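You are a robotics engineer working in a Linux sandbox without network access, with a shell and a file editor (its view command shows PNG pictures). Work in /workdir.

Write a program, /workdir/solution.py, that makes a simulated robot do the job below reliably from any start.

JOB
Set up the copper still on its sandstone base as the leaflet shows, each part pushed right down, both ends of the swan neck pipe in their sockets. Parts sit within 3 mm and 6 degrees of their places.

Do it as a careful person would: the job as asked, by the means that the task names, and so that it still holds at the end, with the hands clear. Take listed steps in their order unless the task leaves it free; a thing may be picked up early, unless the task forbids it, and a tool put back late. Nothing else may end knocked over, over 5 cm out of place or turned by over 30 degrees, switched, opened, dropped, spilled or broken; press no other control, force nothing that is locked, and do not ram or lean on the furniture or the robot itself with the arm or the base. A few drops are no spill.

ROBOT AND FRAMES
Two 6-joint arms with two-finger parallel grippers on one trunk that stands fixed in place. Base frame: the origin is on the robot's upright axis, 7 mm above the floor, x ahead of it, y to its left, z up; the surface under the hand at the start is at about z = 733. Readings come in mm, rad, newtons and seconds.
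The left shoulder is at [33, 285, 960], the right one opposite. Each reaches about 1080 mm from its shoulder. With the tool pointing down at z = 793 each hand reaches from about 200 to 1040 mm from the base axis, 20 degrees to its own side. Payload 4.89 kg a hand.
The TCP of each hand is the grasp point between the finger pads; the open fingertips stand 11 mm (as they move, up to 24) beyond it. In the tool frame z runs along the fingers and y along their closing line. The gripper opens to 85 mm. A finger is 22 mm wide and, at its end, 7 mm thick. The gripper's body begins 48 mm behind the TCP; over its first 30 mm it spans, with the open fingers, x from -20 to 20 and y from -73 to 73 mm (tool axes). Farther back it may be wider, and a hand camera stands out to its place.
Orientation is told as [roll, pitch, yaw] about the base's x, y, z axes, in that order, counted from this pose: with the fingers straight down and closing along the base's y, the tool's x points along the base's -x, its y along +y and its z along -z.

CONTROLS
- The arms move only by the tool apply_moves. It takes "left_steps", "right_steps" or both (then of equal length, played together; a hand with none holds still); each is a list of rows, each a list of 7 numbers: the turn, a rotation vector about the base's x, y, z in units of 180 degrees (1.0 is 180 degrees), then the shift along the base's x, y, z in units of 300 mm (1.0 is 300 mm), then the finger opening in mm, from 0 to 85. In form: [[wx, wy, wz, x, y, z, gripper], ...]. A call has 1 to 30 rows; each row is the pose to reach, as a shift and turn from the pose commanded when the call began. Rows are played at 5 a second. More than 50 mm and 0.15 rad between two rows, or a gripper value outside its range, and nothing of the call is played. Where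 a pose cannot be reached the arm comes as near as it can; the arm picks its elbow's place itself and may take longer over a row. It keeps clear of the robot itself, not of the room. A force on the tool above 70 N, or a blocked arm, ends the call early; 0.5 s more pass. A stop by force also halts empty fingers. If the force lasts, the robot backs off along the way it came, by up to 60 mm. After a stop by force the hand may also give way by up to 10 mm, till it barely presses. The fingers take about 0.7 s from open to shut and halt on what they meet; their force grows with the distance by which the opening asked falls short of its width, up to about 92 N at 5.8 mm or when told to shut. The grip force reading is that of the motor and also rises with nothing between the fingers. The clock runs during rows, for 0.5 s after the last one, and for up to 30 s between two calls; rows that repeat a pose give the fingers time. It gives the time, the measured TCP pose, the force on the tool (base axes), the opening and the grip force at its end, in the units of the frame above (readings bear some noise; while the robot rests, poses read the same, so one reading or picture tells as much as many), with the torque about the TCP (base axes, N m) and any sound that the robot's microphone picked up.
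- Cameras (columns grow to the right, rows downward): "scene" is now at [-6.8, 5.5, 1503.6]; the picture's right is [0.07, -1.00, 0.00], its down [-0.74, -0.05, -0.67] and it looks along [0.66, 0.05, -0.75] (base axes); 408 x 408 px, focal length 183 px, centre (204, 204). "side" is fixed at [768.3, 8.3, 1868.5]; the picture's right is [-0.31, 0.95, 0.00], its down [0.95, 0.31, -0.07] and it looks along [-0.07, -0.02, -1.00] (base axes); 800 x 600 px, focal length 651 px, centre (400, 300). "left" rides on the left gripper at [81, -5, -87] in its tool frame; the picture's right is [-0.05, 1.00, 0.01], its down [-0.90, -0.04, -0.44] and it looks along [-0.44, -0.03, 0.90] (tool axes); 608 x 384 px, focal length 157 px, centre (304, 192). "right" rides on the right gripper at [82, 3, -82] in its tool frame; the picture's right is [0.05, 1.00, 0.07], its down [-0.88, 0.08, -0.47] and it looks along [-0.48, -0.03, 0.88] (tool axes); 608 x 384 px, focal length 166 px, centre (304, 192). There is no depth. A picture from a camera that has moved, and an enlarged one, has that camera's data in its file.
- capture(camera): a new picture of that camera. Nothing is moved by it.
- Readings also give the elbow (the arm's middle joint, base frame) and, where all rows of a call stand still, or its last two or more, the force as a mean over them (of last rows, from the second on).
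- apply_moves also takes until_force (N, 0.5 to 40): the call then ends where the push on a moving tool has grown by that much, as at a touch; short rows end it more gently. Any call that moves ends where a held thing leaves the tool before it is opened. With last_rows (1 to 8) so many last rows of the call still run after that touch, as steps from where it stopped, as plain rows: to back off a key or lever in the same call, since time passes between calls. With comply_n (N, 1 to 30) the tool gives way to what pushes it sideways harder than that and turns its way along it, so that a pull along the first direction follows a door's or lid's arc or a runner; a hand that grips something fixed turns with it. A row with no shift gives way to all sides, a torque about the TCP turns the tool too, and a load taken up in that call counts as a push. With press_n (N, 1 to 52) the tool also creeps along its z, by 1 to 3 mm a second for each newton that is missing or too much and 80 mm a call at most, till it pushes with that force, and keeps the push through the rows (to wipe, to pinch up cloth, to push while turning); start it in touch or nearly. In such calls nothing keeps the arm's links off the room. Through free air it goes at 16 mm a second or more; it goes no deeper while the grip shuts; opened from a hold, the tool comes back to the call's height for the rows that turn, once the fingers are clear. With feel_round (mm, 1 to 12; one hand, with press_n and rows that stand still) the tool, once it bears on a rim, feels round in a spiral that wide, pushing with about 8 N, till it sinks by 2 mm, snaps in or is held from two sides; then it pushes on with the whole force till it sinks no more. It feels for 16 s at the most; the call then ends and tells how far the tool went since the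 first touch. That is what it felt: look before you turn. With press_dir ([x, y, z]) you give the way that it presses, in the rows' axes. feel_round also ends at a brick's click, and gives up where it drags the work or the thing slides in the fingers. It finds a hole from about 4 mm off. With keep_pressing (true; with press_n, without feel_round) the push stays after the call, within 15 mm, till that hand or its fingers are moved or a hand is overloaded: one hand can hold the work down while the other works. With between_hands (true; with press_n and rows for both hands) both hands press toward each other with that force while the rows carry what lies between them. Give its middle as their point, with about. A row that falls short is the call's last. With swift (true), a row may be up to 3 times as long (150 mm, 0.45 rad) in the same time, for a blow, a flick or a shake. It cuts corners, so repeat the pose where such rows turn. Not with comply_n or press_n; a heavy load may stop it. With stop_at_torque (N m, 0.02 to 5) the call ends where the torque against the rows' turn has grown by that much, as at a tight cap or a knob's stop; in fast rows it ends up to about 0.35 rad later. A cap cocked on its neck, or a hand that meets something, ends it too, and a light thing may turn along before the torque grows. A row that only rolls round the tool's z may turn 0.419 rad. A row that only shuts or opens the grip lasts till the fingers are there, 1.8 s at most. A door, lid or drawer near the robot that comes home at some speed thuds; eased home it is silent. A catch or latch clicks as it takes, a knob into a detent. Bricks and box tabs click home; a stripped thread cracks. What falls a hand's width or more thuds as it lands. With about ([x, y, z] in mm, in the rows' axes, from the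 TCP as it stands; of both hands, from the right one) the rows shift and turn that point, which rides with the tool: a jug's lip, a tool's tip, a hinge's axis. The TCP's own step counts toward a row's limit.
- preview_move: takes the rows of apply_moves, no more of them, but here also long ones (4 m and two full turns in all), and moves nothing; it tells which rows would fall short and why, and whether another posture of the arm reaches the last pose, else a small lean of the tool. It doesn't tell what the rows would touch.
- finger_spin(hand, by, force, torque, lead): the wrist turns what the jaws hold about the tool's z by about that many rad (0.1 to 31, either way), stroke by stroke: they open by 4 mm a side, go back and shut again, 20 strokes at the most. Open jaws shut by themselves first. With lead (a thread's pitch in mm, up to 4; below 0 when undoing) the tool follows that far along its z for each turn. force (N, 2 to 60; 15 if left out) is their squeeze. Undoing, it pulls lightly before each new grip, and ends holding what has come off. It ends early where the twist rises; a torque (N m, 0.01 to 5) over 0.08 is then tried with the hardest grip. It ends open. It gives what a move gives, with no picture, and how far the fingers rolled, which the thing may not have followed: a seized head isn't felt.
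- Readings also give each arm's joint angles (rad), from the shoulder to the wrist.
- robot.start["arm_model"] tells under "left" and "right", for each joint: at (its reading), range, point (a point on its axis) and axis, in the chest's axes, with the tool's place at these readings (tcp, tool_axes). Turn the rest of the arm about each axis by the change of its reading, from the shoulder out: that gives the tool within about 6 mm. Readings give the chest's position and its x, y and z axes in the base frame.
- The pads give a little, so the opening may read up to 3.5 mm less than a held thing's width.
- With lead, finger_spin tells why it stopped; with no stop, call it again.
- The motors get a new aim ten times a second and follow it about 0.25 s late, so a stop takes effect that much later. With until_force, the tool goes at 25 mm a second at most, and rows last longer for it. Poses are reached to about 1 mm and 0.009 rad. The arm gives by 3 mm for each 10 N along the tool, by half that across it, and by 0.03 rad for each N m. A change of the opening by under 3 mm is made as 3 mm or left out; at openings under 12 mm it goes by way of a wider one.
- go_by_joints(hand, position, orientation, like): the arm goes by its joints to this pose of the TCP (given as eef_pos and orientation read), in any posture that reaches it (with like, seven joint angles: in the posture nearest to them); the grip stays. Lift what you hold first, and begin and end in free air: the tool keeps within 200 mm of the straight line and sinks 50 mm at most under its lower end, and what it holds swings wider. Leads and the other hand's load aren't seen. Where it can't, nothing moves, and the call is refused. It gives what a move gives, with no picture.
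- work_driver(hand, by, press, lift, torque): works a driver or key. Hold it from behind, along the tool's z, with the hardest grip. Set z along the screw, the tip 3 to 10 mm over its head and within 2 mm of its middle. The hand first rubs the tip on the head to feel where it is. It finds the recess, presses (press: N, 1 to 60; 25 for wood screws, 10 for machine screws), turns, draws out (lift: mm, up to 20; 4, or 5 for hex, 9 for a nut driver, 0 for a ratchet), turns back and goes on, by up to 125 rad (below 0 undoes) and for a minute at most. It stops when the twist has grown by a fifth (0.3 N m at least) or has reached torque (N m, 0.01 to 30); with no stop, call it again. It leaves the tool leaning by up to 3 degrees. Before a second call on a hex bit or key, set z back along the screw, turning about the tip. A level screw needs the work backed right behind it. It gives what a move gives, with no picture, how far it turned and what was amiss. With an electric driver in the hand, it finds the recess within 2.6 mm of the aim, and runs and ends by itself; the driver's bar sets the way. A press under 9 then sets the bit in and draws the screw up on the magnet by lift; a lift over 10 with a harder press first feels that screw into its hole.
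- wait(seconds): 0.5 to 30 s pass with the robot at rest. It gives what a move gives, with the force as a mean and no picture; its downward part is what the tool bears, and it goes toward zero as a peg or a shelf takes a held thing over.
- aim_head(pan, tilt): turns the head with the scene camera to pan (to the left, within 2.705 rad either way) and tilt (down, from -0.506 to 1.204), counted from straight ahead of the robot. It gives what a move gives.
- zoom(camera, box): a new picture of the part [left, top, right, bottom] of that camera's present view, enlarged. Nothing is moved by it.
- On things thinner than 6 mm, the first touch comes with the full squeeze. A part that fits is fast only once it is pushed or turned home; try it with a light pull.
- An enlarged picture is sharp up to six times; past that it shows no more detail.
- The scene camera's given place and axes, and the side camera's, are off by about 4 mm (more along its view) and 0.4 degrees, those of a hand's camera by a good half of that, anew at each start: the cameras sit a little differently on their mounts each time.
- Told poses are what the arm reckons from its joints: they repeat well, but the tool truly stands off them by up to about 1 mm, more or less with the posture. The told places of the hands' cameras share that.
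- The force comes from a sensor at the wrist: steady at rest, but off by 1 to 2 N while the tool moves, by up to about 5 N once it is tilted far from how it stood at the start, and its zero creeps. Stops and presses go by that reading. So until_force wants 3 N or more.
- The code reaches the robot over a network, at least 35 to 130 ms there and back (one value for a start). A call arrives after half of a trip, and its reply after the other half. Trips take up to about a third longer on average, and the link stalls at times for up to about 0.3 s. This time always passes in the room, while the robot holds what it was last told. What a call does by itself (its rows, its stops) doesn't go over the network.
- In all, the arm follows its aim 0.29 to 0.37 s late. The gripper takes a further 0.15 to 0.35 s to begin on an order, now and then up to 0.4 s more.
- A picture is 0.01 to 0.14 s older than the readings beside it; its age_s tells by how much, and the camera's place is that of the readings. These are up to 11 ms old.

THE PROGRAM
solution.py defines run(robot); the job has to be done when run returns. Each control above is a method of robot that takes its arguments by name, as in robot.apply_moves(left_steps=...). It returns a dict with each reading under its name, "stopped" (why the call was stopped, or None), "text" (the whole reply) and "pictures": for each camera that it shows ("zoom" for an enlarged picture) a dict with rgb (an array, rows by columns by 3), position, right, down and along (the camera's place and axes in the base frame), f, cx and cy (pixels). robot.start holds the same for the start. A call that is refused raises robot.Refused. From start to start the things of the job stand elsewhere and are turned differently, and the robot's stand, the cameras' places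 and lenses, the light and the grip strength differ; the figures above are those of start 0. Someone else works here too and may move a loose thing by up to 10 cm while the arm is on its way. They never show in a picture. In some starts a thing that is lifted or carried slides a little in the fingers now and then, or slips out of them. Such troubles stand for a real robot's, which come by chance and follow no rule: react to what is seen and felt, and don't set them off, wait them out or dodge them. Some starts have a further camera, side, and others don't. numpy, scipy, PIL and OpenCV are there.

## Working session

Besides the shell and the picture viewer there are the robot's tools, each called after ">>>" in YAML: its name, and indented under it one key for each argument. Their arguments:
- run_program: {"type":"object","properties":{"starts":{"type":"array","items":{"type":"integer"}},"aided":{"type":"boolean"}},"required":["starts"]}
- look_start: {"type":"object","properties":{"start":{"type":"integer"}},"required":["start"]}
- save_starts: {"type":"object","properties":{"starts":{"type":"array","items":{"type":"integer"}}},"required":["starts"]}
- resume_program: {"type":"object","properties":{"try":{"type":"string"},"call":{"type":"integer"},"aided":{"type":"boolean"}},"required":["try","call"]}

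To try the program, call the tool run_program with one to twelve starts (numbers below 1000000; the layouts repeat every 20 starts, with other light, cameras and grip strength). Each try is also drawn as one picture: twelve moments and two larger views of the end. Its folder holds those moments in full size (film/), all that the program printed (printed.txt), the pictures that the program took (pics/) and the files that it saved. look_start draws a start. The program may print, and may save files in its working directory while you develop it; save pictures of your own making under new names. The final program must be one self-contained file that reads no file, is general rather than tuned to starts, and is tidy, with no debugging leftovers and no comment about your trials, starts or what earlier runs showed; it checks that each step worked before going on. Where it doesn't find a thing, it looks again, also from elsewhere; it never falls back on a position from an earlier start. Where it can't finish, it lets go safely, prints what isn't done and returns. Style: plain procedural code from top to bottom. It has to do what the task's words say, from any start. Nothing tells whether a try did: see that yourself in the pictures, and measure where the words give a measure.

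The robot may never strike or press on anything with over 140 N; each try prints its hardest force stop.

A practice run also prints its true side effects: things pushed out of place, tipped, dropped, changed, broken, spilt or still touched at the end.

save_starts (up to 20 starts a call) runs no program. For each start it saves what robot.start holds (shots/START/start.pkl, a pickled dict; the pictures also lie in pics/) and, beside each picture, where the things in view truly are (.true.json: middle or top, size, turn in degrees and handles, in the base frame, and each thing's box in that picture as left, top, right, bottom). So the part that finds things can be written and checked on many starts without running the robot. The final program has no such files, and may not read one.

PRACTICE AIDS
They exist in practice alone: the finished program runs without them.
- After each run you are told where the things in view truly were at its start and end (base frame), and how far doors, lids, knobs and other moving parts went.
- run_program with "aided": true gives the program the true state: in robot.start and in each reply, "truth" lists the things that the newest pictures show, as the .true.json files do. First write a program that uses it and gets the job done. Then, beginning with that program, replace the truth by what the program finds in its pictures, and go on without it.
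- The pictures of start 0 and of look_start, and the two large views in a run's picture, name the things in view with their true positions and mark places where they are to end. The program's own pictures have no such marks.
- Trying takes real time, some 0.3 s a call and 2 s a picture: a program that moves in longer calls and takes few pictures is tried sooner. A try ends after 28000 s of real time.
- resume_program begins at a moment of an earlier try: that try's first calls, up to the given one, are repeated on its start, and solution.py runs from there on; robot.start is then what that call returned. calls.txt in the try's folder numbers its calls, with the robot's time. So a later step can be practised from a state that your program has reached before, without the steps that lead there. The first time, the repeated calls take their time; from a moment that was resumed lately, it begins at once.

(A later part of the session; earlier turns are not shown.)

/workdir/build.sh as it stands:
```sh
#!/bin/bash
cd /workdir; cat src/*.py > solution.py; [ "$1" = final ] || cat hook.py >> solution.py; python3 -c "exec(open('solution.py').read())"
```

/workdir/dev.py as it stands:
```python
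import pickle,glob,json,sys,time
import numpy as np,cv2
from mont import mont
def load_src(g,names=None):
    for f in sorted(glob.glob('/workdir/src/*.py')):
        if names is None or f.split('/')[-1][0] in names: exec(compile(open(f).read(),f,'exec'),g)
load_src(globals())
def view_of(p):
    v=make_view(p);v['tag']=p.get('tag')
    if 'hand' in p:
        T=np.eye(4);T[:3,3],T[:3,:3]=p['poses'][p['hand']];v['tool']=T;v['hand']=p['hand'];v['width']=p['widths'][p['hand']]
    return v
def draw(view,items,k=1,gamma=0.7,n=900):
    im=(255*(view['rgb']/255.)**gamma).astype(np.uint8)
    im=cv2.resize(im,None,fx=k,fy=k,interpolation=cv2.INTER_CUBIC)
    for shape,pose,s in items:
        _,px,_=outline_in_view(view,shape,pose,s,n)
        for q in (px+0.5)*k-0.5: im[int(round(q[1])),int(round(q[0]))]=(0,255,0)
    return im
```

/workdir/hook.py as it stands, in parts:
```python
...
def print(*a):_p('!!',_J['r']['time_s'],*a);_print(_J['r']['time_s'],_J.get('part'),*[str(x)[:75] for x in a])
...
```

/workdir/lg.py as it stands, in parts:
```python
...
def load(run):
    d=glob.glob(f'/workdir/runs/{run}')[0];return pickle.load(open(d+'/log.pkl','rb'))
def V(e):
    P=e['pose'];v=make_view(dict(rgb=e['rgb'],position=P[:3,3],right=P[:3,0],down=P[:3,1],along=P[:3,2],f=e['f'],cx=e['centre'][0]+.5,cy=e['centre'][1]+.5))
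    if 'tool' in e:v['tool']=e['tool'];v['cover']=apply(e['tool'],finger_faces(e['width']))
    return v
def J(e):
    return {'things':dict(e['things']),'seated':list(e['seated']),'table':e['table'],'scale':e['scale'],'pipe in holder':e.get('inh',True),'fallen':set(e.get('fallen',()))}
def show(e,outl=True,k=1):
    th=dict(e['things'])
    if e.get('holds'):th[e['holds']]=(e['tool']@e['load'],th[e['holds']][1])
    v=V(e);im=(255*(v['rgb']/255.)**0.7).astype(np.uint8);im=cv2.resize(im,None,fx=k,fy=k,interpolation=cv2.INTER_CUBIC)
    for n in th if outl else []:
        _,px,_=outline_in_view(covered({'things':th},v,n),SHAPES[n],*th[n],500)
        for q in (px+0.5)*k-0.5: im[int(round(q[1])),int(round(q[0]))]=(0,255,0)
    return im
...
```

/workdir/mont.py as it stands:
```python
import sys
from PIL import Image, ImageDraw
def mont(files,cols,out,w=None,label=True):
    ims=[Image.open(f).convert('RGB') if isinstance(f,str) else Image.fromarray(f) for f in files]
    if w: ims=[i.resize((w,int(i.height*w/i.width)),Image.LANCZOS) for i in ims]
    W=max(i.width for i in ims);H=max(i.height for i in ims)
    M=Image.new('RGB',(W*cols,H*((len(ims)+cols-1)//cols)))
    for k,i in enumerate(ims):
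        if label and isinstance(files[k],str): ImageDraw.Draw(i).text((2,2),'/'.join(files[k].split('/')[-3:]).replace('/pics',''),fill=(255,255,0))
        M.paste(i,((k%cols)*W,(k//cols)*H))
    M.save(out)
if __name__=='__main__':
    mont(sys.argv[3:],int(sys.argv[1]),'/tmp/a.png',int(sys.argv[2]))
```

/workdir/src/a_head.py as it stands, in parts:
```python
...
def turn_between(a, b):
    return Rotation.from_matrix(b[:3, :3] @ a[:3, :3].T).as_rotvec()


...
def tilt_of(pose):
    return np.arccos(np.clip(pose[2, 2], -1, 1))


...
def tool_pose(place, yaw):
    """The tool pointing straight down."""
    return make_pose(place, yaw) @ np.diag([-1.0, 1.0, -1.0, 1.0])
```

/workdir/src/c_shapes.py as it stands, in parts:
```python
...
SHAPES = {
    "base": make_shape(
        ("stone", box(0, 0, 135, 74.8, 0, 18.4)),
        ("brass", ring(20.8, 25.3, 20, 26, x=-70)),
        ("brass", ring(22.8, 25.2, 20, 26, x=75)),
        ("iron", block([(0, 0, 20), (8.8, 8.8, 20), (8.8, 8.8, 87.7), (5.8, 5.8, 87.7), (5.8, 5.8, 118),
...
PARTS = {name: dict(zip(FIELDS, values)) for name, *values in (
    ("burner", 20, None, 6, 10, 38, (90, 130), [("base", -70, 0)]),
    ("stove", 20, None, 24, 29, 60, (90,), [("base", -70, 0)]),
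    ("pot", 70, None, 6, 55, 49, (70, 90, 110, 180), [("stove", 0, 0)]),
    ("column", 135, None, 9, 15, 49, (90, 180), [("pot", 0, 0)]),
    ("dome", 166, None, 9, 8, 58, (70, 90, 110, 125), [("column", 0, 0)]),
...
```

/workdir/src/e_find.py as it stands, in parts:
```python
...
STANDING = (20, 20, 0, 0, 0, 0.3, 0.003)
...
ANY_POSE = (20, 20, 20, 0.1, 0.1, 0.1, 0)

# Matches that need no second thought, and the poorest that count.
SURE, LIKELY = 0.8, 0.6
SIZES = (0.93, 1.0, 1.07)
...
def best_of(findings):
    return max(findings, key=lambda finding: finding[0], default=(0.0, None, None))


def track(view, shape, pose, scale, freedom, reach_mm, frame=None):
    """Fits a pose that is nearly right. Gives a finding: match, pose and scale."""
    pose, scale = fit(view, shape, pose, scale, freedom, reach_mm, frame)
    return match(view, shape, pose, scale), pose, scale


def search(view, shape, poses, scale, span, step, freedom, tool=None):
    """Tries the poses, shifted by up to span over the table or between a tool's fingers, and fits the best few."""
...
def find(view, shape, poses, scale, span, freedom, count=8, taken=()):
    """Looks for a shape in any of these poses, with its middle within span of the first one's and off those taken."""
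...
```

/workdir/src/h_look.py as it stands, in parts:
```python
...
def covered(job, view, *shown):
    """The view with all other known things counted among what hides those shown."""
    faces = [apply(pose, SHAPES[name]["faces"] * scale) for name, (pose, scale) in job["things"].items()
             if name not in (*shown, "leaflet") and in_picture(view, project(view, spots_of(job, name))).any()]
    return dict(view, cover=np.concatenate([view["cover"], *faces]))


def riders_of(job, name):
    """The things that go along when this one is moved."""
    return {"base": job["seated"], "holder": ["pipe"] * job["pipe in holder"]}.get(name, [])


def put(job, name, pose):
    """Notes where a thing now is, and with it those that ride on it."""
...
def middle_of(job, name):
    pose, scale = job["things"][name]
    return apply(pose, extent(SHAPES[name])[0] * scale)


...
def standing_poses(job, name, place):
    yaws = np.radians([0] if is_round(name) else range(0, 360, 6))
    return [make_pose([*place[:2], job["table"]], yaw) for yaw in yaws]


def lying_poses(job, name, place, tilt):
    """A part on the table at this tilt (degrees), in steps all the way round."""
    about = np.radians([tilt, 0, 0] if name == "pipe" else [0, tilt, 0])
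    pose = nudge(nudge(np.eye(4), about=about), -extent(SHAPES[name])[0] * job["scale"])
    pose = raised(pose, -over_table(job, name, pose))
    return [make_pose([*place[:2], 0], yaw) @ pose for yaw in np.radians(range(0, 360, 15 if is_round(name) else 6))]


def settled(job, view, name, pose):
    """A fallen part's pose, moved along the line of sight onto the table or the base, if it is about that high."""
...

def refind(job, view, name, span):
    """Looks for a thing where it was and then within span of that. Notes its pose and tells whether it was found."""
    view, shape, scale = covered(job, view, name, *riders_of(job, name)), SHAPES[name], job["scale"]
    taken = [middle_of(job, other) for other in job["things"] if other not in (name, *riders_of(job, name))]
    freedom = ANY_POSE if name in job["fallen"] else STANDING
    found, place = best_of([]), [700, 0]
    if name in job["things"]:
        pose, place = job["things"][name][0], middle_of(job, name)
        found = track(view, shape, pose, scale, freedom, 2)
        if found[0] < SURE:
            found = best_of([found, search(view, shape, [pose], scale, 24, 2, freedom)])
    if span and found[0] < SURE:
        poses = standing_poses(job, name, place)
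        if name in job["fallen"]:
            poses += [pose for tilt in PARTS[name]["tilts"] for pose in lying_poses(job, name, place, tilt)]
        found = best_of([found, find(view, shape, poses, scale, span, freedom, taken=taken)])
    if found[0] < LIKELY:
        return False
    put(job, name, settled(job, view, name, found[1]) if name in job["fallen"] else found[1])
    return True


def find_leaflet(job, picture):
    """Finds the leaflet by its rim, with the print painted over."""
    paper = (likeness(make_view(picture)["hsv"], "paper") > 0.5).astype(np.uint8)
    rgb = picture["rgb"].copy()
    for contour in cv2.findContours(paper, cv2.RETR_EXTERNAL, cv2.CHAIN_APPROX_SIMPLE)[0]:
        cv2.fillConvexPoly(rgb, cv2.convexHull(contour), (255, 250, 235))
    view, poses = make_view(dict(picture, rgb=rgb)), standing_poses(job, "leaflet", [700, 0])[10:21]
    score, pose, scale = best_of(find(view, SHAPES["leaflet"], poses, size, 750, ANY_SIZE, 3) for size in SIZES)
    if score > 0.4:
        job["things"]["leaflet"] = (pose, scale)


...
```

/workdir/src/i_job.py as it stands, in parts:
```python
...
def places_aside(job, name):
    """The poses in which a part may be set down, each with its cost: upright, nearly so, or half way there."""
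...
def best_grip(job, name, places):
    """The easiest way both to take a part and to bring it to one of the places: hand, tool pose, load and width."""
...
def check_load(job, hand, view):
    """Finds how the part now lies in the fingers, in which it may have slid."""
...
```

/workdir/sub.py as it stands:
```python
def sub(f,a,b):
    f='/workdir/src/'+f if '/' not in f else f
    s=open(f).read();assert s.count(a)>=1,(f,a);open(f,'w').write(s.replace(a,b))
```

```bash
cd /workdir && cat src/i_job.py
```

```text
# ---------------------------------------------------------------- choosing a grip

SPINS = np.radians(range(0, 360, 15))
HOVER = 90


def seat_of(job, name):
    """Where a part is to end: in the mouths that take it, as near to its place on the base as their play allows."""
    part, scale, things = PARTS[name], job["scale"], job["things"]
    mouths = np.array([apply(things[host][0], [x * scale, y * scale, 0])[:2] for host, x, y in part["mouths"]])
    x, y = mouths[-1] - mouths[0]
    yaw = np.arctan2(y, x) if len(mouths) > 1 else yaw_of(things["base"][0]) + (part["yaw"] or 0)
    axes = apply(things["base"][0], scale * np.array([(-70, 0, 0), (2.5, 0, 0), (75, 0, 0), (75, 48, 0)]))[:, :2]
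    off = min(axes - mouths.mean(0), key=np.linalg.norm)
    place = mouths.mean(0) + unit(off) * min(np.linalg.norm(off), 0.7 if is_round(name) else 0)
    return make_pose([*place, job["table"] + part["height"] * scale], yaw)


def places_in_seat(job, name):
    """The poses in which a part may be put in, each with its cost."""
    return [(0, nudge(seat_of(job, name), about=[0, 0, spin])) for spin in (SPINS if is_round(name) else [0])]


def places_aside(job, name):
    """The poses in which a part may be set down, each with its cost: upright, nearly so, or half way there."""
    if name == "pipe":
        return [(0, raised(job["things"]["holder"][0], 14 * job["scale"]))]
    spots = np.array([(x, y, job["table"]) for x in range(400, 761, 30) for y in range(-420, 421, 30)])
    free = obstacles(job, name).query(spots)[0]
    spot = spots[np.argmin(np.linalg.norm(spots - middle_of(job, name), axis=1) - 8 * np.minimum(free, 130))]
    tilts = [(0, 0)] + [(8, 17), (8, -17)] * is_round(name) + [(40, 90)] * int(tilt_of(job["things"][name][0]) > 2)
    return [(cost, pose) for cost, tilt in tilts for pose in lying_poses(job, name, spot, tilt)]


def grips_on(job, name):
    """Yields the ways to hold a part: a cost, the tool's pose in the part's frame, and the width held."""
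    part, scale = PARTS[name], job["scale"]
    holds = [(0, 0, 0, part["tips"], part["width"])]
    if not is_round(name):
        holds += [(3 if name == "bracket" else 0, 0, np.pi, part["tips"], part["width"])]
    if name == "pipe" and not job["pipe in holder"]:
        holds += [(10, 72.5, spin, 22, 9) for spin in (np.pi / 2, -np.pi / 2)]
    most = 0.75 + tilt_of(job["things"][name][0])
    for lean in sorted(np.arange(-2.5, 2.6, 0.25), key=abs):
        for cost, x, spin, tips, width in holds if abs(lean) <= most else []:
            pivot = [x * scale, 0, tips * scale + 9 * abs(np.cos(lean)) + 11 * abs(np.sin(lean))]
            tool = nudge(tool_pose(pivot, spin), about=[0, lean, 0])
            yield cost, nudge(tool, [0, 0, 9 - finger_reach(width * scale)]), width * scale


def peek_pose(name, tool):
    """A pose above and beside this one, from which the camera sees past the held part to its seat."""
    aside = turn([0, 0, yaw_of(tool)]) @ [45 + 60 * tool[2, 0], 0, 0]
    return make_pose(aside) @ raised(tool, PARTS[name]["depth"] + 55)


def effort(job, room, hand, tool, above, opening):
    """What it costs a hand to come to a tool pose by way of the pose above."""
    lean = np.pi - tilt_of(tool)
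    cost = 5 * lean + max(strain(hand, tool), strain(hand, above)) if lean < 1.2 else np.inf
    if cost < np.inf:
        cost += crowding(job, room, hand, tool, min(opening, 85))
        cost += 0.25 * abs(posture(hand, tool)[1] - posture(hand, hand["aim"])[1])
    return cost


def best_place(job, room, hand, name, load, width, places):
    """The least cost of bringing a part so held to one of the places, and that place's number."""
    tools = [(cost, pose @ np.linalg.inv(load)) for cost, pose in places]
    costs = [cost + effort(job, room, hand, tool, peek_pose(name, tool), width + 14) for cost, tool in tools]
    return min(costs), int(np.argmin(costs))


def best_grip(job, name, places):
    """The easiest way both to take a part and to bring it to one of the places: hand, tool pose, load and width."""
    pose, room = job["things"][name][0], obstacles(job, name)
    spins = [0] if not is_round(name) else SPINS if abs(pose[2, 2]) > 0.9 else [0, np.pi]
    least, best = np.inf, None
    for extra, grip, width in grips_on(job, name):
        for hand in job["hands"].values():
            tools = [nudge(pose, about=[0, 0, spin]) @ grip for spin in spins]
            costs = [effort(job, room, hand, tool, raised(tool, HOVER), width + 20)
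                     + distance(hand["aim"], tool) / 600 for tool in tools]
            cost, load = extra + min(costs), np.linalg.inv(grip)
            if cost < least:
                cost += best_place(job, room, hand, name, load, width, places)[0]
            if cost < least:
                least, best = cost, (hand, tools[np.argmin(costs)], load, width)
    if best is None:
        raise RuntimeError(f"no hand can take the {name} where it is to go")
    return best


# ---------------------------------------------------------------- taking a part

def marker_of(job, name):
    """The thing by which a part is found."""
    return "holder" if name == "pipe" and job["pipe in holder"] else name


def look_before_taking(job, hand, name):
    """Finds a part and its neighbours anew from above."""
    name = marker_of(job, name)
    view = look(job, hand, spots_of(job, name), 125)
    if not refind(job, view, name, 150):
        del job["things"][name]
        raise RuntimeError(f"the {name} is not where it was")
    for other in list(job["things"]):
        loose = other not in (name, "leaflet", "pipe", *job["seated"])
        if loose and in_picture(view, project(view, spots_of(job, other))).mean() > 0.8:
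            refind(job, view, other, 0)


def take(job, name, places_for):
    """Picks a part up so that it can go to one of its places. The hand's load is the part's pose in the tool frame."""
    hand, grip, load, width = best_grip(job, name, places_for(job, name))
    for _ in range(4):
        make_way(job, hand)
        hand["opening"] = min(width + 20, 85)
        travel(job, hand, raised(grip, HOVER))
        look_before_taking(job, hand, name)
        hand, grip, load, width = best_grip(job, name, places_for(job, name))
        if distance(hand["aim"], at_height(grip, hand["aim"][2, 3])) < 40:
            break
    else:
        raise RuntimeError(f"the {name} doesn't stay in one place")
    come_down(job, hand, at_height(grip, spots_of(job, name)[:, 2].max() + 24))
    if lower(job, hand, grip[2, 3], 8):
        raise RuntimeError(f"the fingers met something on their way down to the {name}")
    view = covered(job, look(job, hand, spots_of(job, name), 15), name)
    freedom = ANY_POSE if name in job["fallen"] else CLOSE_UP
    score, pose, size = track(view, SHAPES[name], job["things"][name][0], job["scale"], freedom, 2)
    if score < FAINT:
        raise RuntimeError(f"the {name} is not between the fingers")
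    job["things"][name] = (pose, size)
    load[[0, 2], 3] = (np.linalg.inv(hand["tool"]) @ pose)[[0, 2], 3]
    set_fingers(job, hand, 0)
    if not width - 6 < hand["width"] < width + 3:
        set_fingers(job, hand, min(width + 20, 85))
        raise RuntimeError(f"the fingers didn't close on the {name}")
    hand.update(holds=name, load=load, held_width=width, misses=0)
    job["pipe in holder"] &= name != "pipe"
    ease(job, hand, raised(hand["aim"], 24))
    return hand


# ---------------------------------------------------------------- putting it in

def check_load(job, hand, view):
    """Finds how the part now lies in the fingers, in which it may have slid."""
    name, tool = hand["holds"], hand["tool"]
    shape, size = SHAPES[name], job["things"][name][1]
    kept = track(view, shape, tool @ hand["load"], size, IN_HAND, 1, tool)
    poses = [nudge(tool, about=[0, angle, 0]) @ hand["load"] for angle in np.linspace(-0.42, 0.42, 13)]
    slid = search(view, shape, poses, size, 14, 1.2, IN_HAND, tool)
    score, pose, _ = slid if slid[0] > kept[0] + 0.08 else kept
    if score < FAINT:
        raise RuntimeError(f"the {name} doesn't show in the fingers")
    hand["load"], job["things"][name] = np.linalg.inv(tool) @ pose, (pose, size)


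def held_spots(job, hand):
    return apply(hand["tool"] @ hand["load"], SHAPES[hand["holds"]]["spots"] * job["scale"])


def check_seat(job, hand):
    """Finds the base and the things that take the held part anew."""
    for margin, span in ((20, 0), (130, 150)):
        view = look(job, hand, np.r_[spots_of(job, "base"), held_spots(job, hand)], margin)
        check_load(job, hand, view)
        if refind(job, view, "base", span):
            break
    else:
        raise RuntimeError("the base is not where it was")
    for host, _, _ in PARTS[hand["holds"]]["mouths"]:
        if host != "base" and not sits(job, view, host):
            raise RuntimeError(f"the {host} doesn't show in its seat")


def sits(job, view, name):
    """Whether the view shows a part in its seat. Notes just where."""
    seat, (pose, size) = seat_of(job, name), job["things"][name]
    pose = make_pose([*pose[:2, 3], seat[2, 3]], yaw_of(pose))
    score, pose, size = track(covered(job, view, name), SHAPES[name], pose, size, CLOSE_UP, 1.5)
    if score < FAINT or distance(pose, seat) > 3:
        return False
    job["things"][name] = (pose, size)
    return True


def choose_place(job, hand, places):
    name = hand["holds"]
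    cost, number = best_place(job, obstacles(job, name), hand, name, hand["load"], hand["held_width"], places)
    if cost == np.inf:
        raise RuntimeError(f"the {name} can't be put down as it is held")
    return number


def push_home(job, hand, goal):
    """Pushes the held part down, harder while it stays over goal. Gives how far it does in the end."""
    for force in (8, 16, 28):
        if not lower(job, hand, goal[2, 3] - 6 - 0.6 * force, force):
            raise RuntimeError(f"the {hand['holds']} met nothing in its seat")
        high = hand["tool"][2, 3] - goal[2, 3]
        if high < 1.5:
            break
    return high


def insert(job, hand):
    """Brings the held part to its seat and pushes it right down."""
    name = hand["holds"]
    entry = PARTS[name]["depth"] * job["scale"] + 12
    number = choose_place(job, hand, places_in_seat(job, name))

    def goal():
        return places_in_seat(job, name)[number][1] @ np.linalg.inv(hand["load"])

    travel(job, hand, peek_pose(name, goal()))
    check_seat(job, hand)
    come_down(job, hand, raised(goal(), entry))
    check_load(job, hand, look(job, hand, held_spots(job, hand), 15))
    ease(job, hand, raised(goal(), entry - 5))
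    high = push_home(job, hand, goal())
    if high > 2.8:
        raise RuntimeError(f"the {name} stops {high:.0f} mm short of its seat")


def release(job, hand):
    """Lets go, and backs off along the fingers and then upward."""
    name = hand["holds"]
    job["things"][name] = (hand["tool"] @ hand["load"], job["things"][name][1])
    hand["holds"] = None
    set_fingers(job, hand, hand["held_width"] + 14)
    back = nudge(hand["aim"], [0, 0, -36])
    go(job, hand, line(hand["aim"], back, 12) + line(back, raised(back, 25)))


def set_down(job, hand):
    """Sets the held part down on a free spot of the table, or the pipe in its holder."""
    name = hand["holds"]
    places = places_aside(job, name)
    place = places[choose_place(job, hand, places)][1]
    travel(job, hand, raised(place, 40) @ np.linalg.inv(hand["load"]))
    try:
        check_load(job, hand, look(job, hand, held_spots(job, hand), 15))
    except RuntimeError as trouble:
        print(f"Trouble: {trouble}.")
    goal = place @ np.linalg.inv(hand["load"])
    travel(job, hand, raised(goal, 20))
    lower(job, hand, goal[2, 3] - 20, 6)
    job["fallen"].add(name)
    release(job, hand)


# ---------------------------------------------------------------- the job

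def loaded_hand(job):
    """The hand that still has a part between its fingers, if any. A part that has slipped out counts as lost."""
    for hand in job["hands"].values():
        if hand["holds"]:
            set_fingers(job, hand, 0)
            if hand["width"] > 3:
                return hand
            job["fallen"].add(hand["holds"])
            del job["things"][hand["holds"]]
            hand["holds"] = None
    return None


def install(job, name):
    """One attempt to put a part in its seat, from wherever it now is."""
    hand = loaded_hand(job)
    if hand and hand["misses"] >= 2:
        set_down(job, hand)
    if not hand or not hand["holds"]:
        marker = marker_of(job, name)
        if marker not in job["things"] and survey(job, head_view(job, head_picture(job)), [marker]):
            raise RuntimeError(f"the {marker} is nowhere to be seen")
        if name != "pipe" and tilt_of(job["things"][name][0]) > 0.45:
            set_down(job, take(job, name, places_aside))
            return
        hand = take(job, name, places_in_seat)
    hand["misses"] += 1
    insert(job, hand)
    release(job, hand)
    if not sits(job, look(job, hand, spots_of(job, name), 20), name):
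        job["fallen"].add(name)
        raise RuntimeError(f"the {name} doesn't sit right")
    job["seated"].append(name)


def assemble(job):
    for name in PARTS:
        for _ in range(8):
            try:
                install(job, name)
            except RuntimeError as trouble:
                print(f"Trouble: {trouble}.")
            if name in job["seated"]:
                break
        else:
            raise RuntimeError(f"the {name} won't go in")


def clear_hands(job):
    hand = loaded_hand(job)
    if hand:
        set_down(job, hand)
    make_way(job, None)


def begin(robot):
    """All that the program knows, in one dict; things maps a name to a pose and a scale."""
    job = {"robot": robot, "hands": {"left": {"side": 1}, "right": {"side": -1}}, "things": {}, "seated": [],
           "fallen": set(), "table": 740.0, "scale": 1.0, "pipe in holder": True}
    note(job, robot.start)
    for name, hand in job["hands"].items():
        lens = make_view(robot.start["pictures"][name])
        hand.update(name=name, aim=hand["tool"], opening=85, holds=None, lens=lens,
                    mount=np.linalg.inv(hand["tool"]) @ lens["pose"])
    return job


def run(robot):
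    job = begin(robot)
    for stages in ((learn_scene, assemble), (clear_hands,)):
        try:
            for stage in stages:
                stage(job)
        except (RuntimeError, robot.Refused) as trouble:
            print(f"Stopped: {trouble}.")
    missing = [name for name in PARTS if name not in job["seated"]]
    print("Not done: " + ", ".join(missing) if missing else "The still is set up.")
```

```bash
cd /workdir && python3 - <<'E'
from sub import sub
sub('e_find.py','''# Matches that need no second thought, and the poorest that count.
SURE, LIKELY = 0.8, 0.6''','''# Matches that need no second thought, that count in a search, and that confirm a pose already known.
SURE, LIKELY, FAINT = 0.8, 0.6, 0.45''')
E
./build.sh; cat lg.py; cat t9.py; ls runs
```

```text
from dev import *
np.set_printoptions(precision=2,suppress=True,linewidth=170)
def load(run):
    d=glob.glob(f'/workdir/runs/{run}')[0];return pickle.load(open(d+'/log.pkl','rb'))
def V(e):
    P=e['pose'];v=make_view(dict(rgb=e['rgb'],position=P[:3,3],right=P[:3,0],down=P[:3,1],along=P[:3,2],f=e['f'],cx=e['centre'][0]+.5,cy=e['centre'][1]+.5))
    if 'tool' in e:v['tool']=e['tool'];v['cover']=apply(e['tool'],finger_faces(e['width']))
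    return v
def J(e):
    return {'things':dict(e['things']),'seated':list(e['seated']),'table':e['table'],'scale':e['scale'],'pipe in holder':e.get('inh',True),'fallen':set(e.get('fallen',()))}
def show(e,outl=True,k=1):
    th=dict(e['things'])
    if e.get('holds'):th[e['holds']]=(e['tool']@e['load'],th[e['holds']][1])
    v=V(e);im=(255*(v['rgb']/255.)**0.7).astype(np.uint8);im=cv2.resize(im,None,fx=k,fy=k,interpolation=cv2.INTER_CUBIC)
    for n in th if outl else []:
        _,px,_=outline_in_view(covered({'things':th},v,n),SHAPES[n],*th[n],500)
        for q in (px+0.5)*k-0.5: im[int(round(q[1])),int(round(q[0]))]=(0,255,0)
    return im
if __name__=='__main__':
    ims=[]
    for a in sys.argv[3:]:
        r,ids=a.split(':');L=load(r)
        ims+=[show(L[int(i.rstrip('n'))],not i.endswith('n')) for i in ids.split(',')]
    mont(ims,int(sys.argv[1]),'/tmp/a.png',int(sys.argv[2]))
# plan all layouts offline
from models_dev import *
from truths import truth
from t2 import stitch
np.set_printoptions(precision=0,suppress=True,linewidth=160)
for k in range(20):
    T,_=truth(k);T['holder']=T['pipe'];s=T['base']['size'][0]/270;z0=T['base']['foot_top_z'][0]
    job={'things':{n:(true_pose(n,T[n],s,z0),s if n!='leaflet' else T[n]['size'][0]/425) for n in T},'scale':s,'table':z0,'seated':[],'pipe in holder':True,
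      'hands':{n:dict(name=n,side=g,aim=tool_pose([440,560*g,1120],0),holds=None,width=85,opening=85) for n,g in(('left',1),('right',-1))}}
    for d in glob.glob(f'runs/00[57]_start{k}')+glob.glob(f'runs/007_start{k+20}'):
        if 'leaflet' not in T:find_leaflet(job,stitch(pickle.load(open(d+'/log.pkl','rb'))))
    out=[];t0=time.time()
    for n in PARTS:
        if n in T:
          try:
            h,g=best_grip(job,n);load=squared(np.linalg.inv(g)@job['things'][n][0]);room=obstacles(job,n);h['width']=h['opening']=opening_for(job,n,20)
            W=route(job,h,raised(g,90));c0=crowding(job,room,h,g,opening_for(job,n,20));h['aim']=g;h['holds']=n;h['load']=load
            c,sp=best_placing(job,room,h,n,load);goal=nudge(seat_of(job,n),about=[0,0,sp])@np.linalg.inv(load)
            W+=route(job,h,peek_pose(n,goal));h['holds']=None;h['aim']=raised(goal,60)
            st=max(posture(h,p)[0] for p in W);ro=max(abs(posture(h,p)[1]) for p in W)
            out.append(f"{n[:3]}:{h['name'][0]}{np.degrees(np.arcsin(g[2,0])):.0f}/{c0:.0f}/{c:.0f}"+(f' ST{st:.0f}' if st>810 else '')+(f' RO{ro:.2f}' if ro>3 else ''))
            for o in job['hands'].values():
                if o is not h:o['aim']=tool_pose([440,560*o['side'],1120],0)
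          except RuntimeError as e:out.append('FAIL '+n)
        job['things'][n]=(seat_of(job,n),s)
    print(k,'leaflet' in job['things'],f'{time.time()-t0:.0f}s',*out)
002_start0
003_start1
004_start0
005_start0
005_start10
005_start2
006_start1
007_start1
007_start24
007_start25
007_start26
007_start27
007_start28
007_start29
007_start32
007_start34
007_start36
007_start37
007_start39
008_start1
009_start100
009_start101
009_start106
009_start114
```

```bash
cd /workdir && cat dev.py && cat > t10.py <<'E'
from lg import *
import time
def hands(e):
    H={n:dict(name=n,side=g,aim=tool_pose([440,560*g,1120],0),holds=None,width=85,opening=85) for n,g in(('left',1),('right',-1))}
    if 'tool' in e:H[e['hand']].update(aim=e['tool'],tool=e['tool'],holds=e['holds'],load=e['load'],width=e['width'])
    return H
L=load('009_start106')
for i in (30,31,32):
    e=L[i];j=J(e);j['hands']=hands(e);h=j['hands'][e['hand']]
    print(i,e['tag'],e['holds'])
    if e['holds']:
        h['load']=L[30]['load'] if L[30]['holds'] else h['load']
        a=h['load'].copy();check_load(j,h,V(e));print(a[:3,3],h['load'][:3,3],np.degrees(turn_between(a,h['load'])))
L=load('009_start114');e=L[31];j=J(e);a=j['things']['base'][0];
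if e['holds']: j['things'][e['holds']]=(e['tool']@e['load'],e['scale'])
print(e['tag'],refind(j,V(e),'base',0),(j['things']['base'][0]-a)[:3,3])
L=load('009_start101');
for i,e in enumerate(L):print(i,e['tag'],e['part'],end=';')
e=L[24];j=J(e);j['hands']=hands(e);j['things'].pop('pot',None);j['fallen'].add('pot')
t=time.time();print(refind(j,V(e),'pot',750),time.time()-t);P=j['things']['pot'][0];print(middle_of(j,'pot'),np.degrees(tilt_of(P)))
t=time.time();h,g,l,w=best_grip(j,'pot',places_aside(j,'pot'));print(h['name'],g,l,w,time.time()-t)
e['things']=j['things'];cv2.imwrite('/tmp/a.png',show(e)[...,::-1])
E
python3 t10.py
```

```text
import pickle,glob,json,sys,time
import numpy as np,cv2
from mont import mont
def load_src(g,names=None):
    for f in sorted(glob.glob('/workdir/src/*.py')):
        if names is None or f.split('/')[-1][0] in names: exec(compile(open(f).read(),f,'exec'),g)
load_src(globals())
def view_of(p):
    v=make_view(p);v['tag']=p.get('tag')
    if 'hand' in p:
        T=np.eye(4);T[:3,3],T[:3,:3]=p['poses'][p['hand']];v['tool']=T;v['hand']=p['hand'];v['width']=p['widths'][p['hand']]
    return v
def draw(view,items,k=1,gamma=0.7,n=900):
    im=(255*(view['rgb']/255.)**gamma).astype(np.uint8)
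    im=cv2.resize(im,None,fx=k,fy=k,interpolation=cv2.INTER_CUBIC)
    for shape,pose,s in items:
        _,px,_=outline_in_view(view,shape,pose,s,n)
        for q in (px+0.5)*k-0.5: im[int(round(q[1])),int(round(q[0]))]=(0,255,0)
    return im
30 take None
31 check_seat dome
[-5.02  0.   28.87] [-5.45  0.03 28.51] [ 0.11 -0.92  0.03]
32 insert dome
[ 3.72  0.02 26.33] [-5.01  0.05 28.34] [  0.12 -18.25   0.01]
check_seat False [0. 0. 0.]
0 head None;1 calibrate None;2 calibrate None;3 calibrate None;4 calibrate None;5 calibrate None;6 calibrate None;7 calibrate None;8 calibrate None;9 look_before_taking burner;10 take burner;11 head burner;12 look_before_taking burner;13 take burner;14 check_seat burner;15 insert burner;16 install burner;17 look_before_taking stove;18 take stove;19 check_seat stove;20 insert stove;21 install stove;22 look_before_taking pot;23 take pot;24 head pot;25 look_before_taking pot;26 head pot;27 look_before_taking pot;28 head pot;29 look_before_taking pot;30 head pot;31 look_before_taking pot;True 1.0299253463745117
[541.59 435.31 779.6 ] 108.99520952681084
left [[  0.37  -0.8    0.47 518.01]
 [ -0.49  -0.6   -0.63 466.58]
 [  0.78  -0.    -0.62 777.16]
 [  0.     0.     0.     1.  ]] [[-0.54 -0.   -0.84 55.37]
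 [ 0.    1.    0.    0.  ]
 [ 0.84  0.   -0.54 47.95]
 [ 0.    0.    0.    1.  ]] 46.04152998731445 0.23375558853149414
```

```bash
cd /workdir && cp /tmp/a.png /tmp/b.png && python3 lg.py 2 700 009_start114:31,31n 009_start101:24 && cat > t11.py <<'E'
from lg import *
L=load('009_start114');e=L[31];j=J(e);a=j['things']['base'][0];
print(e['tag'],e['holds'],j['seated'])
j['things'][e['holds']]=(e['tool']@e['load'],e['scale'])
v=covered(j,V(e),'base',*riders_of(j,'base'))
r=track(v,SHAPES['base'],a,j['scale'],STANDING,2);print(r[0],(r[1]-a)[:3,3])
v=covered(j,V(e),'base')
r=track(v,SHAPES['base'],a,j['scale'],STANDING,2);print(r[0],(r[1]-a)[:3,3])
E
python3 t11.py
```

```text
check_seat dome ['burner', 'stove', 'pot', 'column']
0.46634592850128 [-0.19 -0.39 -0.  ]
0.9596438638644113 [-0.18 -0.39 -0.  ]
```

View /tmp/a.png

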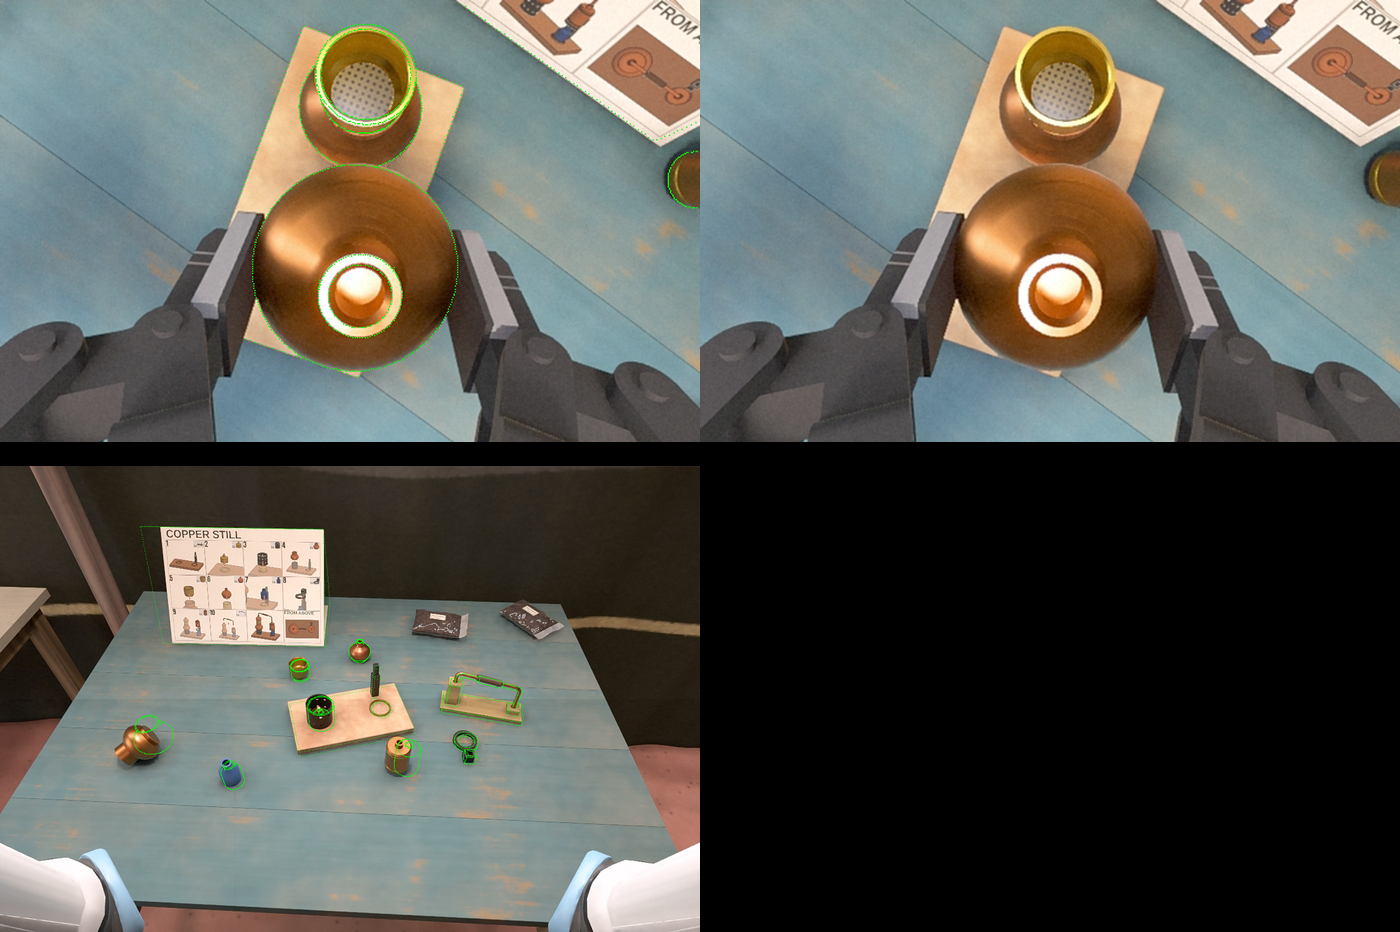

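```bash
cd /workdir && python3 - <<'E'
from sub import sub
s=open('src/h_look.py').read()
a=s.index('def refind(');b=s.index('def find_leaflet')
new='''def with_riders(job, view, name, found):
    """A finding judged anew, with the things that ride on the one found counted among what hides it there."""
    if found[1] is None or not riders_of(job, name):
        return found
    trial = dict(job, things=dict(job["things"]))
    put(trial, name, found[1])
    return track(covered(trial, view, name), SHAPES[name], found[1], job["scale"], STANDING, 2)


def refind(job, view, name, span):
    """Looks for a thing where it was and then within span of that. Notes its pose and tells whether it was found."""
    shape, scale, group = SHAPES[name], job["scale"], (name, *riders_of(job, name))
    bare, freedom = covered(job, view, *group), ANY_POSE if name in job["fallen"] else STANDING
    found, place = best_of([]), [700, 0]
    if name in job["things"]:
        pose, place = job["things"][name][0], middle_of(job, name)
        found = track(covered(job, view, name), shape, pose, scale, freedom, 2)
        if found[0] < SURE:
            found = best_of([found, with_riders(job, view, name, search(bare, shape, [pose], scale, 24, 2, freedom))])
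    if span and found[0] < SURE:
        poses = standing_poses(job, name, place)
        if name in job["fallen"]:
            poses += [pose for tilt in PARTS[name]["tilts"] for pose in lying_poses(job, name, place, tilt)]
        taken = [middle_of(job, other) for other in job["things"] if other not in group]
        found = best_of([found, with_riders(job, view, name, find(bare, shape, poses, scale, span, freedom, 8, taken))])
    if found[0] < LIKELY:
        return False
    put(job, name, settled(job, view, name, found[1]) if name in job["fallen"] else found[1])
    return True


'''
open('src/h_look.py','w').write(s[:a]+new+s[b:])
E
./build.sh && python3 t10.py | cut -c1-150
```

```text
30 take None
31 check_seat dome
[-5.02  0.   28.87] [-5.45  0.03 28.51] [ 0.11 -0.92  0.03]
32 insert dome
[ 3.72  0.02 26.33] [-5.01  0.05 28.34] [  0.12 -18.25   0.01]
check_seat True [-0.18 -0.39 -0.  ]
0 head None;1 calibrate None;2 calibrate None;3 calibrate None;4 calibrate None;5 calibrate None;6 calibrate None;7 calibrate None;8 calibrate None;9 
[541.59 435.31 779.6 ] 108.99520952681084
left [[  0.37  -0.8    0.47 518.01]
 [ -0.49  -0.6   -0.63 466.58]
 [  0.78  -0.    -0.62 777.16]
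 [  0.     0.     0.     1.  ]] [[-0.54 -0.   -0.84 55.37]
 [ 0.    1.    0.    0.  ]
 [ 0.84  0.   -0.54 47.95]
 [ 0.    0.    0.    1.  ]] 46.04152998731445 0.25214576721191406
```

>>> run_program:
  starts: [100,101,106,114,122,123]

```text
start 100: the program ran to its end; ended at 403 s after 243 calls; force stops 0; side effects: none; picture: runs/010_start100/film.png
truly, at the start (base frame, mm): sandstone still base middle [615.0, 51.0, 791.0], turned 13.0 degrees; brass spirit burner middle [683.0, 312.0, 753.0], turned -31.0 degrees; iron stove drum middle [677.0, -326.0, 761.0], turned 131.0 degrees; copper still pot middle [496.0, 308.0, 769.0], turned -66.0 degrees; brass herb column middle [837.0, 294.0, 753.0], turned 11.0 degrees; copper onion dome middle [752.0, -299.0, 762.0], turned -13.0 degrees; blue scent flask middle [845.0, 122.0, 763.0], turned 152.0 degrees; iron ring bracket middle [670.0, -196.0, 745.0], turned 115.0 degrees; copper cooler drum middle [841.0, -130.0, 776.0], turned -4.0 degrees; copper swan neck pipe middle [851.0, -318.0, 794.0], turned -82.0 degrees; pipe holder middle [851.0, -318.0, 771.0], turned -82.0 degrees
truly, at the end (base frame, mm): sandstone still base middle [615.0, 51.0, 791.0], turned 13.0 degrees; brass spirit burner middle [548.0, 35.0, 772.0], turned -30.0 degrees; iron stove drum middle [548.0, 35.0, 780.0], turned 159.0 degrees; copper still pot middle [549.0, 36.0, 837.0], turned -80.0 degrees; brass herb column middle [549.0, 35.0, 885.0], turned -20.0 degrees; copper onion dome middle [549.0, 36.0, 924.0], turned 14.0 degrees; blue scent flask middle [687.0, 68.0, 782.0], turned -53.0 degrees; iron ring bracket middle [683.0, 83.0, 831.0], turned 13.0 degrees; copper cooler drum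 middle [687.0, 67.0, 858.0], turned 107.0 degrees; copper swan neck pipe middle [732.0, -84.0, 739.0], turned -27.0 degrees
64.2 burner Trouble: stopped in row 6 (left hand): the held thing left the tool; the co
321.6 cooler Trouble: the cooler stops 12 mm short of its seat.
333.3 cooler Trouble: the cooler stops 11 mm short of its seat.
395.5 pipe Trouble: stopped in row 10 (right hand): the held thing left the tool; the 
400.9 pipe Trouble: no hand can take the pipe where it is to go.
400.9 pipe Trouble: no hand can take the pipe where it is to go.
400.9 pipe Trouble: no hand can take the pipe where it is to go.
400.9 pipe Trouble: no hand can take the pipe where it is to go.
400.9 pipe Trouble: no hand can take the pipe where it is to go.
400.9 pipe Trouble: no hand can take the pipe where it is to go.
400.9 pipe Trouble: no hand can take the pipe where it is to go.
400.9 pipe Stopped: the pipe won't go in.
400.9 pipe Not done: pipe
cpu 36

start 101: the program ran to its end; ended at 328 s after 207 calls; force stops 0; side effects: none; picture: runs/010_start101/film.png
truly, at the start (base frame, mm): sandstone still base middle [635.0, -2.0, 800.0], turned -76.0 degrees; brass spirit burner middle [554.0, -371.0, 763.0], turned -168.0 degrees; iron stove drum middle [561.0, 223.0, 771.0], turned -82.0 degrees; copper still pot middle [570.0, 414.0, 779.0], turned -95.0 degrees; brass herb column middle [780.0, 122.0, 763.0], turned -11.0 degrees; copper onion dome middle [843.0, -28.0, 772.0], turned 35.0 degrees; blue scent flask middle [479.0, 232.0, 773.0], turned -130.0 degrees; iron ring bracket middle [560.0, -249.0, 756.0], turned 87.0 degrees; copper cooler drum middle [510.0, -98.0, 785.0], turned -2.0 degrees; copper swan neck pipe middle [670.0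, -301.0, 803.0], turned -103.0 degrees; pipe holder middle [670.0, -302.0, 781.0], turned -103.0 degrees; leaflet middle [978.0, 262.0, 870.0], turned -91.0 degrees
truly, at the end (base frame, mm): sandstone still base middle [635.0, -2.0, 800.0], turned -76.0 degrees; brass spirit burner middle [619.0, 62.0, 782.0], turned -118.0 degrees; iron stove drum middle [619.0, 62.0, 790.0], turned -95.0 degrees; copper still pot middle [619.0, 62.0, 844.0], turned -134.0 degrees; brass herb column middle [619.0, 62.0, 890.0], turned -14.0 degrees; copper onion dome middle [619.0, 62.0, 927.0], turned 46.0 degrees; blue scent flask middle [652.0, -70.0, 792.0], turned 160.0 degrees; iron ring bracket middle [666.0, -67.0, 838.0], turned -76.0 degrees; copper cooler drum middle [652.0, -70.0, 865.0], turned 5.0 degrees; copper swan neck pipe middle [635.0, -4.0, 940.0], turned -77.0 degrees
59.9 burner Trouble: stopped in row 6 (right hand): the held thing left the tool; the c
328.3 pipe The still is set up.
cpu 30

start 106: the program ran to its end; ended at 304 s after 193 calls; force stops 0; side effects: none; picture: runs/010_start106/film.png
truly, at the start (base frame, mm): sandstone still base middle [784.0, -88.0, 812.0], turned -83.0 degrees; brass spirit burner middle [559.0, -84.0, 771.0], turned -1.0 degrees; iron stove drum middle [655.0, -238.0, 779.0], turned 30.0 degrees; copper still pot middle [610.0, -339.0, 789.0], turned 22.0 degrees; brass herb column middle [716.0, 177.0, 771.0], turned -103.0 degrees; copper onion dome middle [1015.0, -305.0, 780.0], turned -17.0 degrees; blue scent flask middle [622.0, 114.0, 781.0], turned -111.0 degrees; iron ring bracket middle [930.0, -139.0, 762.0], turned -41.0 degrees; copper cooler drum middle [917.0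, 91.0, 796.0], turned -2.0 degrees; copper swan neck pipe middle [908.0, -358.0, 816.0], turned -70.0 degrees; pipe holder middle [908.0, -358.0, 791.0], turned -70.0 degrees
truly, at the end (base frame, mm): sandstone still base middle [783.0, -88.0, 812.0], turned -83.0 degrees; brass spirit burner middle [773.0, -13.0, 792.0], turned -1.0 degrees; iron stove drum middle [774.0, -13.0, 801.0], turned 38.0 degrees; copper still pot middle [774.0, -13.0, 863.0], turned 44.0 degrees; brass herb column middle [774.0, -13.0, 914.0], turned 161.0 degrees; copper onion dome middle [773.0, -13.0, 957.0], turned 21.0 degrees; blue scent flask middle [793.0, -167.0, 803.0], turned -3.0 degrees; iron ring bracket middle [810.0, -165.0, 856.0], turned -83.0 degrees; copper cooler drum middle [793.0, -168.0, 886.0], turned 36.0 degrees; copper swan neck pipe middle [782.0, -91.0, 971.0], turned -84.0 degrees
250.7 cooler Trouble: the cooler doesn't sit right.
304.1 pipe The still is set up.
cpu 27

start 114: the program ran to its end; ended at 296 s after 182 calls; force stops 0; side effects: none; picture: runs/010_start114/film.png
truly, at the start (base frame, mm): sandstone still base middle [745.0, 204.0, 793.0], turned -159.0 degrees; brass spirit burner middle [664.0, -275.0, 757.0], turned 82.0 degrees; iron stove drum middle [772.0, 62.0, 764.0], turned 80.0 degrees; copper still pot middle [857.0, 418.0, 773.0], turned 28.0 degrees; brass herb column middle [556.0, 364.0, 757.0], turned -62.0 degrees; copper onion dome middle [910.0, -77.0, 765.0], turned -158.0 degrees; blue scent flask middle [686.0, 544.0, 766.0], turned 28.0 degrees; iron ring bracket middle [577.0, -14.0, 749.0], turned -29.0 degrees; copper cooler drum middle [966.0, -19.0, 779.0], turned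 123.0 degrees; copper swan neck pipe middle [767.0, -122.0, 796.0], turned -60.0 degrees; pipe holder middle [767.0, -122.0, 774.0], turned -60.0 degrees
truly, at the end (base frame, mm): sandstone still base middle [746.0, 204.0, 793.0], turned -159.0 degrees; brass spirit burner middle [806.0, 227.0, 776.0], turned 115.0 degrees; iron stove drum middle [807.0, 228.0, 783.0], turned 87.0 degrees; copper still pot middle [807.0, 227.0, 837.0], turned 17.0 degrees; brass herb column middle [807.0, 228.0, 882.0], turned -72.0 degrees; copper onion dome middle [808.0, 227.0, 919.0], turned -126.0 degrees; blue scent flask middle [681.0, 180.0, 785.0], turned 63.0 degrees; iron ring bracket middle [686.0, 165.0, 831.0], turned -159.0 degrees; copper cooler drum middle [680.0, 180.0, 857.0], turned 138.0 degrees; copper swan neck pipe middle [744.0, 204.0, 932.0], turned -160.0 degrees
204.9 bracket Trouble: the bracket is not between the fingers.
296.2 pipe The still is set up.
cpu 23

start 122: the program ran to its end; ended at 133 s after 84 calls; force stops 0; side effects: none; picture: runs/010_start122/film.png
truly, at the start (base frame, mm): sandstone still base middle [663.0, 31.0, 796.0], turned 166.0 degrees; brass spirit burner middle [454.0, -10.0, 754.0], turned -142.0 degrees; iron stove drum middle [793.0, 314.0, 762.0], turned 143.0 degrees; copper still pot middle [613.0, 486.0, 772.0], turned -59.0 degrees; brass herb column middle [411.0, 181.0, 754.0], turned -88.0 degrees; copper onion dome middle [674.0, -202.0, 763.0], turned -155.0 degrees; blue scent flask middle [525.0, 262.0, 764.0], turned 34.0 degrees; iron ring bracket middle [586.0, -363.0, 745.0], turned 35.0 degrees; copper cooler drum middle [459.0, -205.0, 779.0], turned 68.0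 degrees; copper swan neck pipe middle [813.0, -240.0, 799.0], turned -98.0 degrees; pipe holder middle [813.0, -240.0, 774.0], turned -98.0 degrees; bag of rose petals middle [999.0, -144.0, 752.0], turned -129.0 degrees
truly, at the end (base frame, mm): sandstone still base middle [663.0, 31.0, 796.0], turned 166.0 degrees; brass spirit burner middle [735.0, 13.0, 775.0], turned -158.0 degrees; iron stove drum middle [793.0, 314.0, 762.0], turned 143.0 degrees; copper still pot middle [613.0, 486.0, 772.0], turned -59.0 degrees; brass herb column middle [411.0, 181.0, 754.0], turned -88.0 degrees; copper onion dome middle [674.0, -202.0, 763.0], turned -155.0 degrees; blue scent flask middle [525.0, 262.0, 764.0], turned 34.0 degrees; iron ring bracket middle [586.0, -363.0, 745.0], turned 35.0 degrees; copper cooler drum middle [459.0, -205.0, 779.0], turned 68.0 degrees; copper swan neck pipe middle [813.0, -240.0, 799.0], turned -98.0 degrees
82.8 stove Trouble: the stove is not between the fingers.
89.4 stove Trouble: the stove is not between the fingers.
96.0 stove Trouble: the stove is not between the fingers.
102.6 stove Trouble: the stove is not between the fingers.
109.2 stove Trouble: the stove is not between the fingers.
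115.9 stove Trouble: the stove is not between the fingers.
122.5 stove Trouble: the stove is not between the fingers.
129.1 stove Trouble: the stove is not between the fingers.
129.1 stove Stopped: the stove won't go in.
133.0 stove Not done: stove, pot, column, dome, flask, bracket, cooler, pipe
cpu 20

start 123: the program ran to its end; ended at 310 s after 190 calls; force stops 0; side effects: none; picture: runs/010_start123/film.png
truly, at the start (base frame, mm): sandstone still base middle [698.0, -29.0, 810.0], turned -95.0 degrees; brass spirit burner middle [826.0, -47.0, 769.0], turned 164.0 degrees; iron stove drum middle [686.0, -300.0, 777.0], turned -14.0 degrees; copper still pot middle [611.0, 262.0, 787.0], turned -85.0 degrees; brass herb column middle [596.0, 172.0, 769.0], turned -76.0 degrees; copper onion dome middle [856.0, 99.0, 778.0], turned -86.0 degrees; blue scent flask middle [463.0, -12.0, 779.0], turned -148.0 degrees; iron ring bracket middle [510.0, -150.0, 760.0], turned -7.0 degrees; copper cooler drum middle [503.0, -287.0, 794.0], turned -137.0 degrees; copper swan neck pipe middle [807.0, -337.0, 813.0], turned -111.0 degrees; pipe holder middle [807.0, -338.0, 788.0], turned -111.0 degrees
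truly, at the end (base frame, mm): sandstone still base middle [698.0, -29.0, 810.0], turned -95.0 degrees; brass spirit burner middle [704.0, 45.0, 790.0], turned 174.0 degrees; iron stove drum middle [705.0, 44.0, 798.0], turned 9.0 degrees; copper still pot middle [706.0, 44.0, 860.0], turned -101.0 degrees; brass herb column middle [707.0, 44.0, 911.0], turned -81.0 degrees; copper onion dome middle [708.0, 43.0, 953.0], turned -90.0 degrees; blue scent flask middle [691.0, -109.0, 801.0], turned 131.0 degrees; iron ring bracket middle [708.0, -110.0, 853.0], turned -95.0 degrees; copper cooler drum middle [691.0, -109.0, 883.0], turned -129.0 degrees; copper swan neck pipe middle [822.0, -351.0, 761.0], turned 14.0 degrees
279.1 pipe Trouble: the pipe stops 6 mm short of its seat.
290.3 pipe Trouble: the pipe stops 12 mm short of its seat.
304.9 pipe Trouble: no hand can take the pipe where it is to go.
304.9 pipe Trouble: no hand can take the pipe where it is to go.
304.9 pipe Trouble: no hand can take the pipe where it is to go.
304.9 pipe Trouble: no hand can take the pipe where it is to go.
304.9 pipe Trouble: no hand can take the pipe where it is to go.
304.9 pipe Trouble: no hand can take the pipe where it is to go.
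304.9 pipe Stopped: the pipe won't go in.
309.8 pipe Not done: pipe
cpu 32
```

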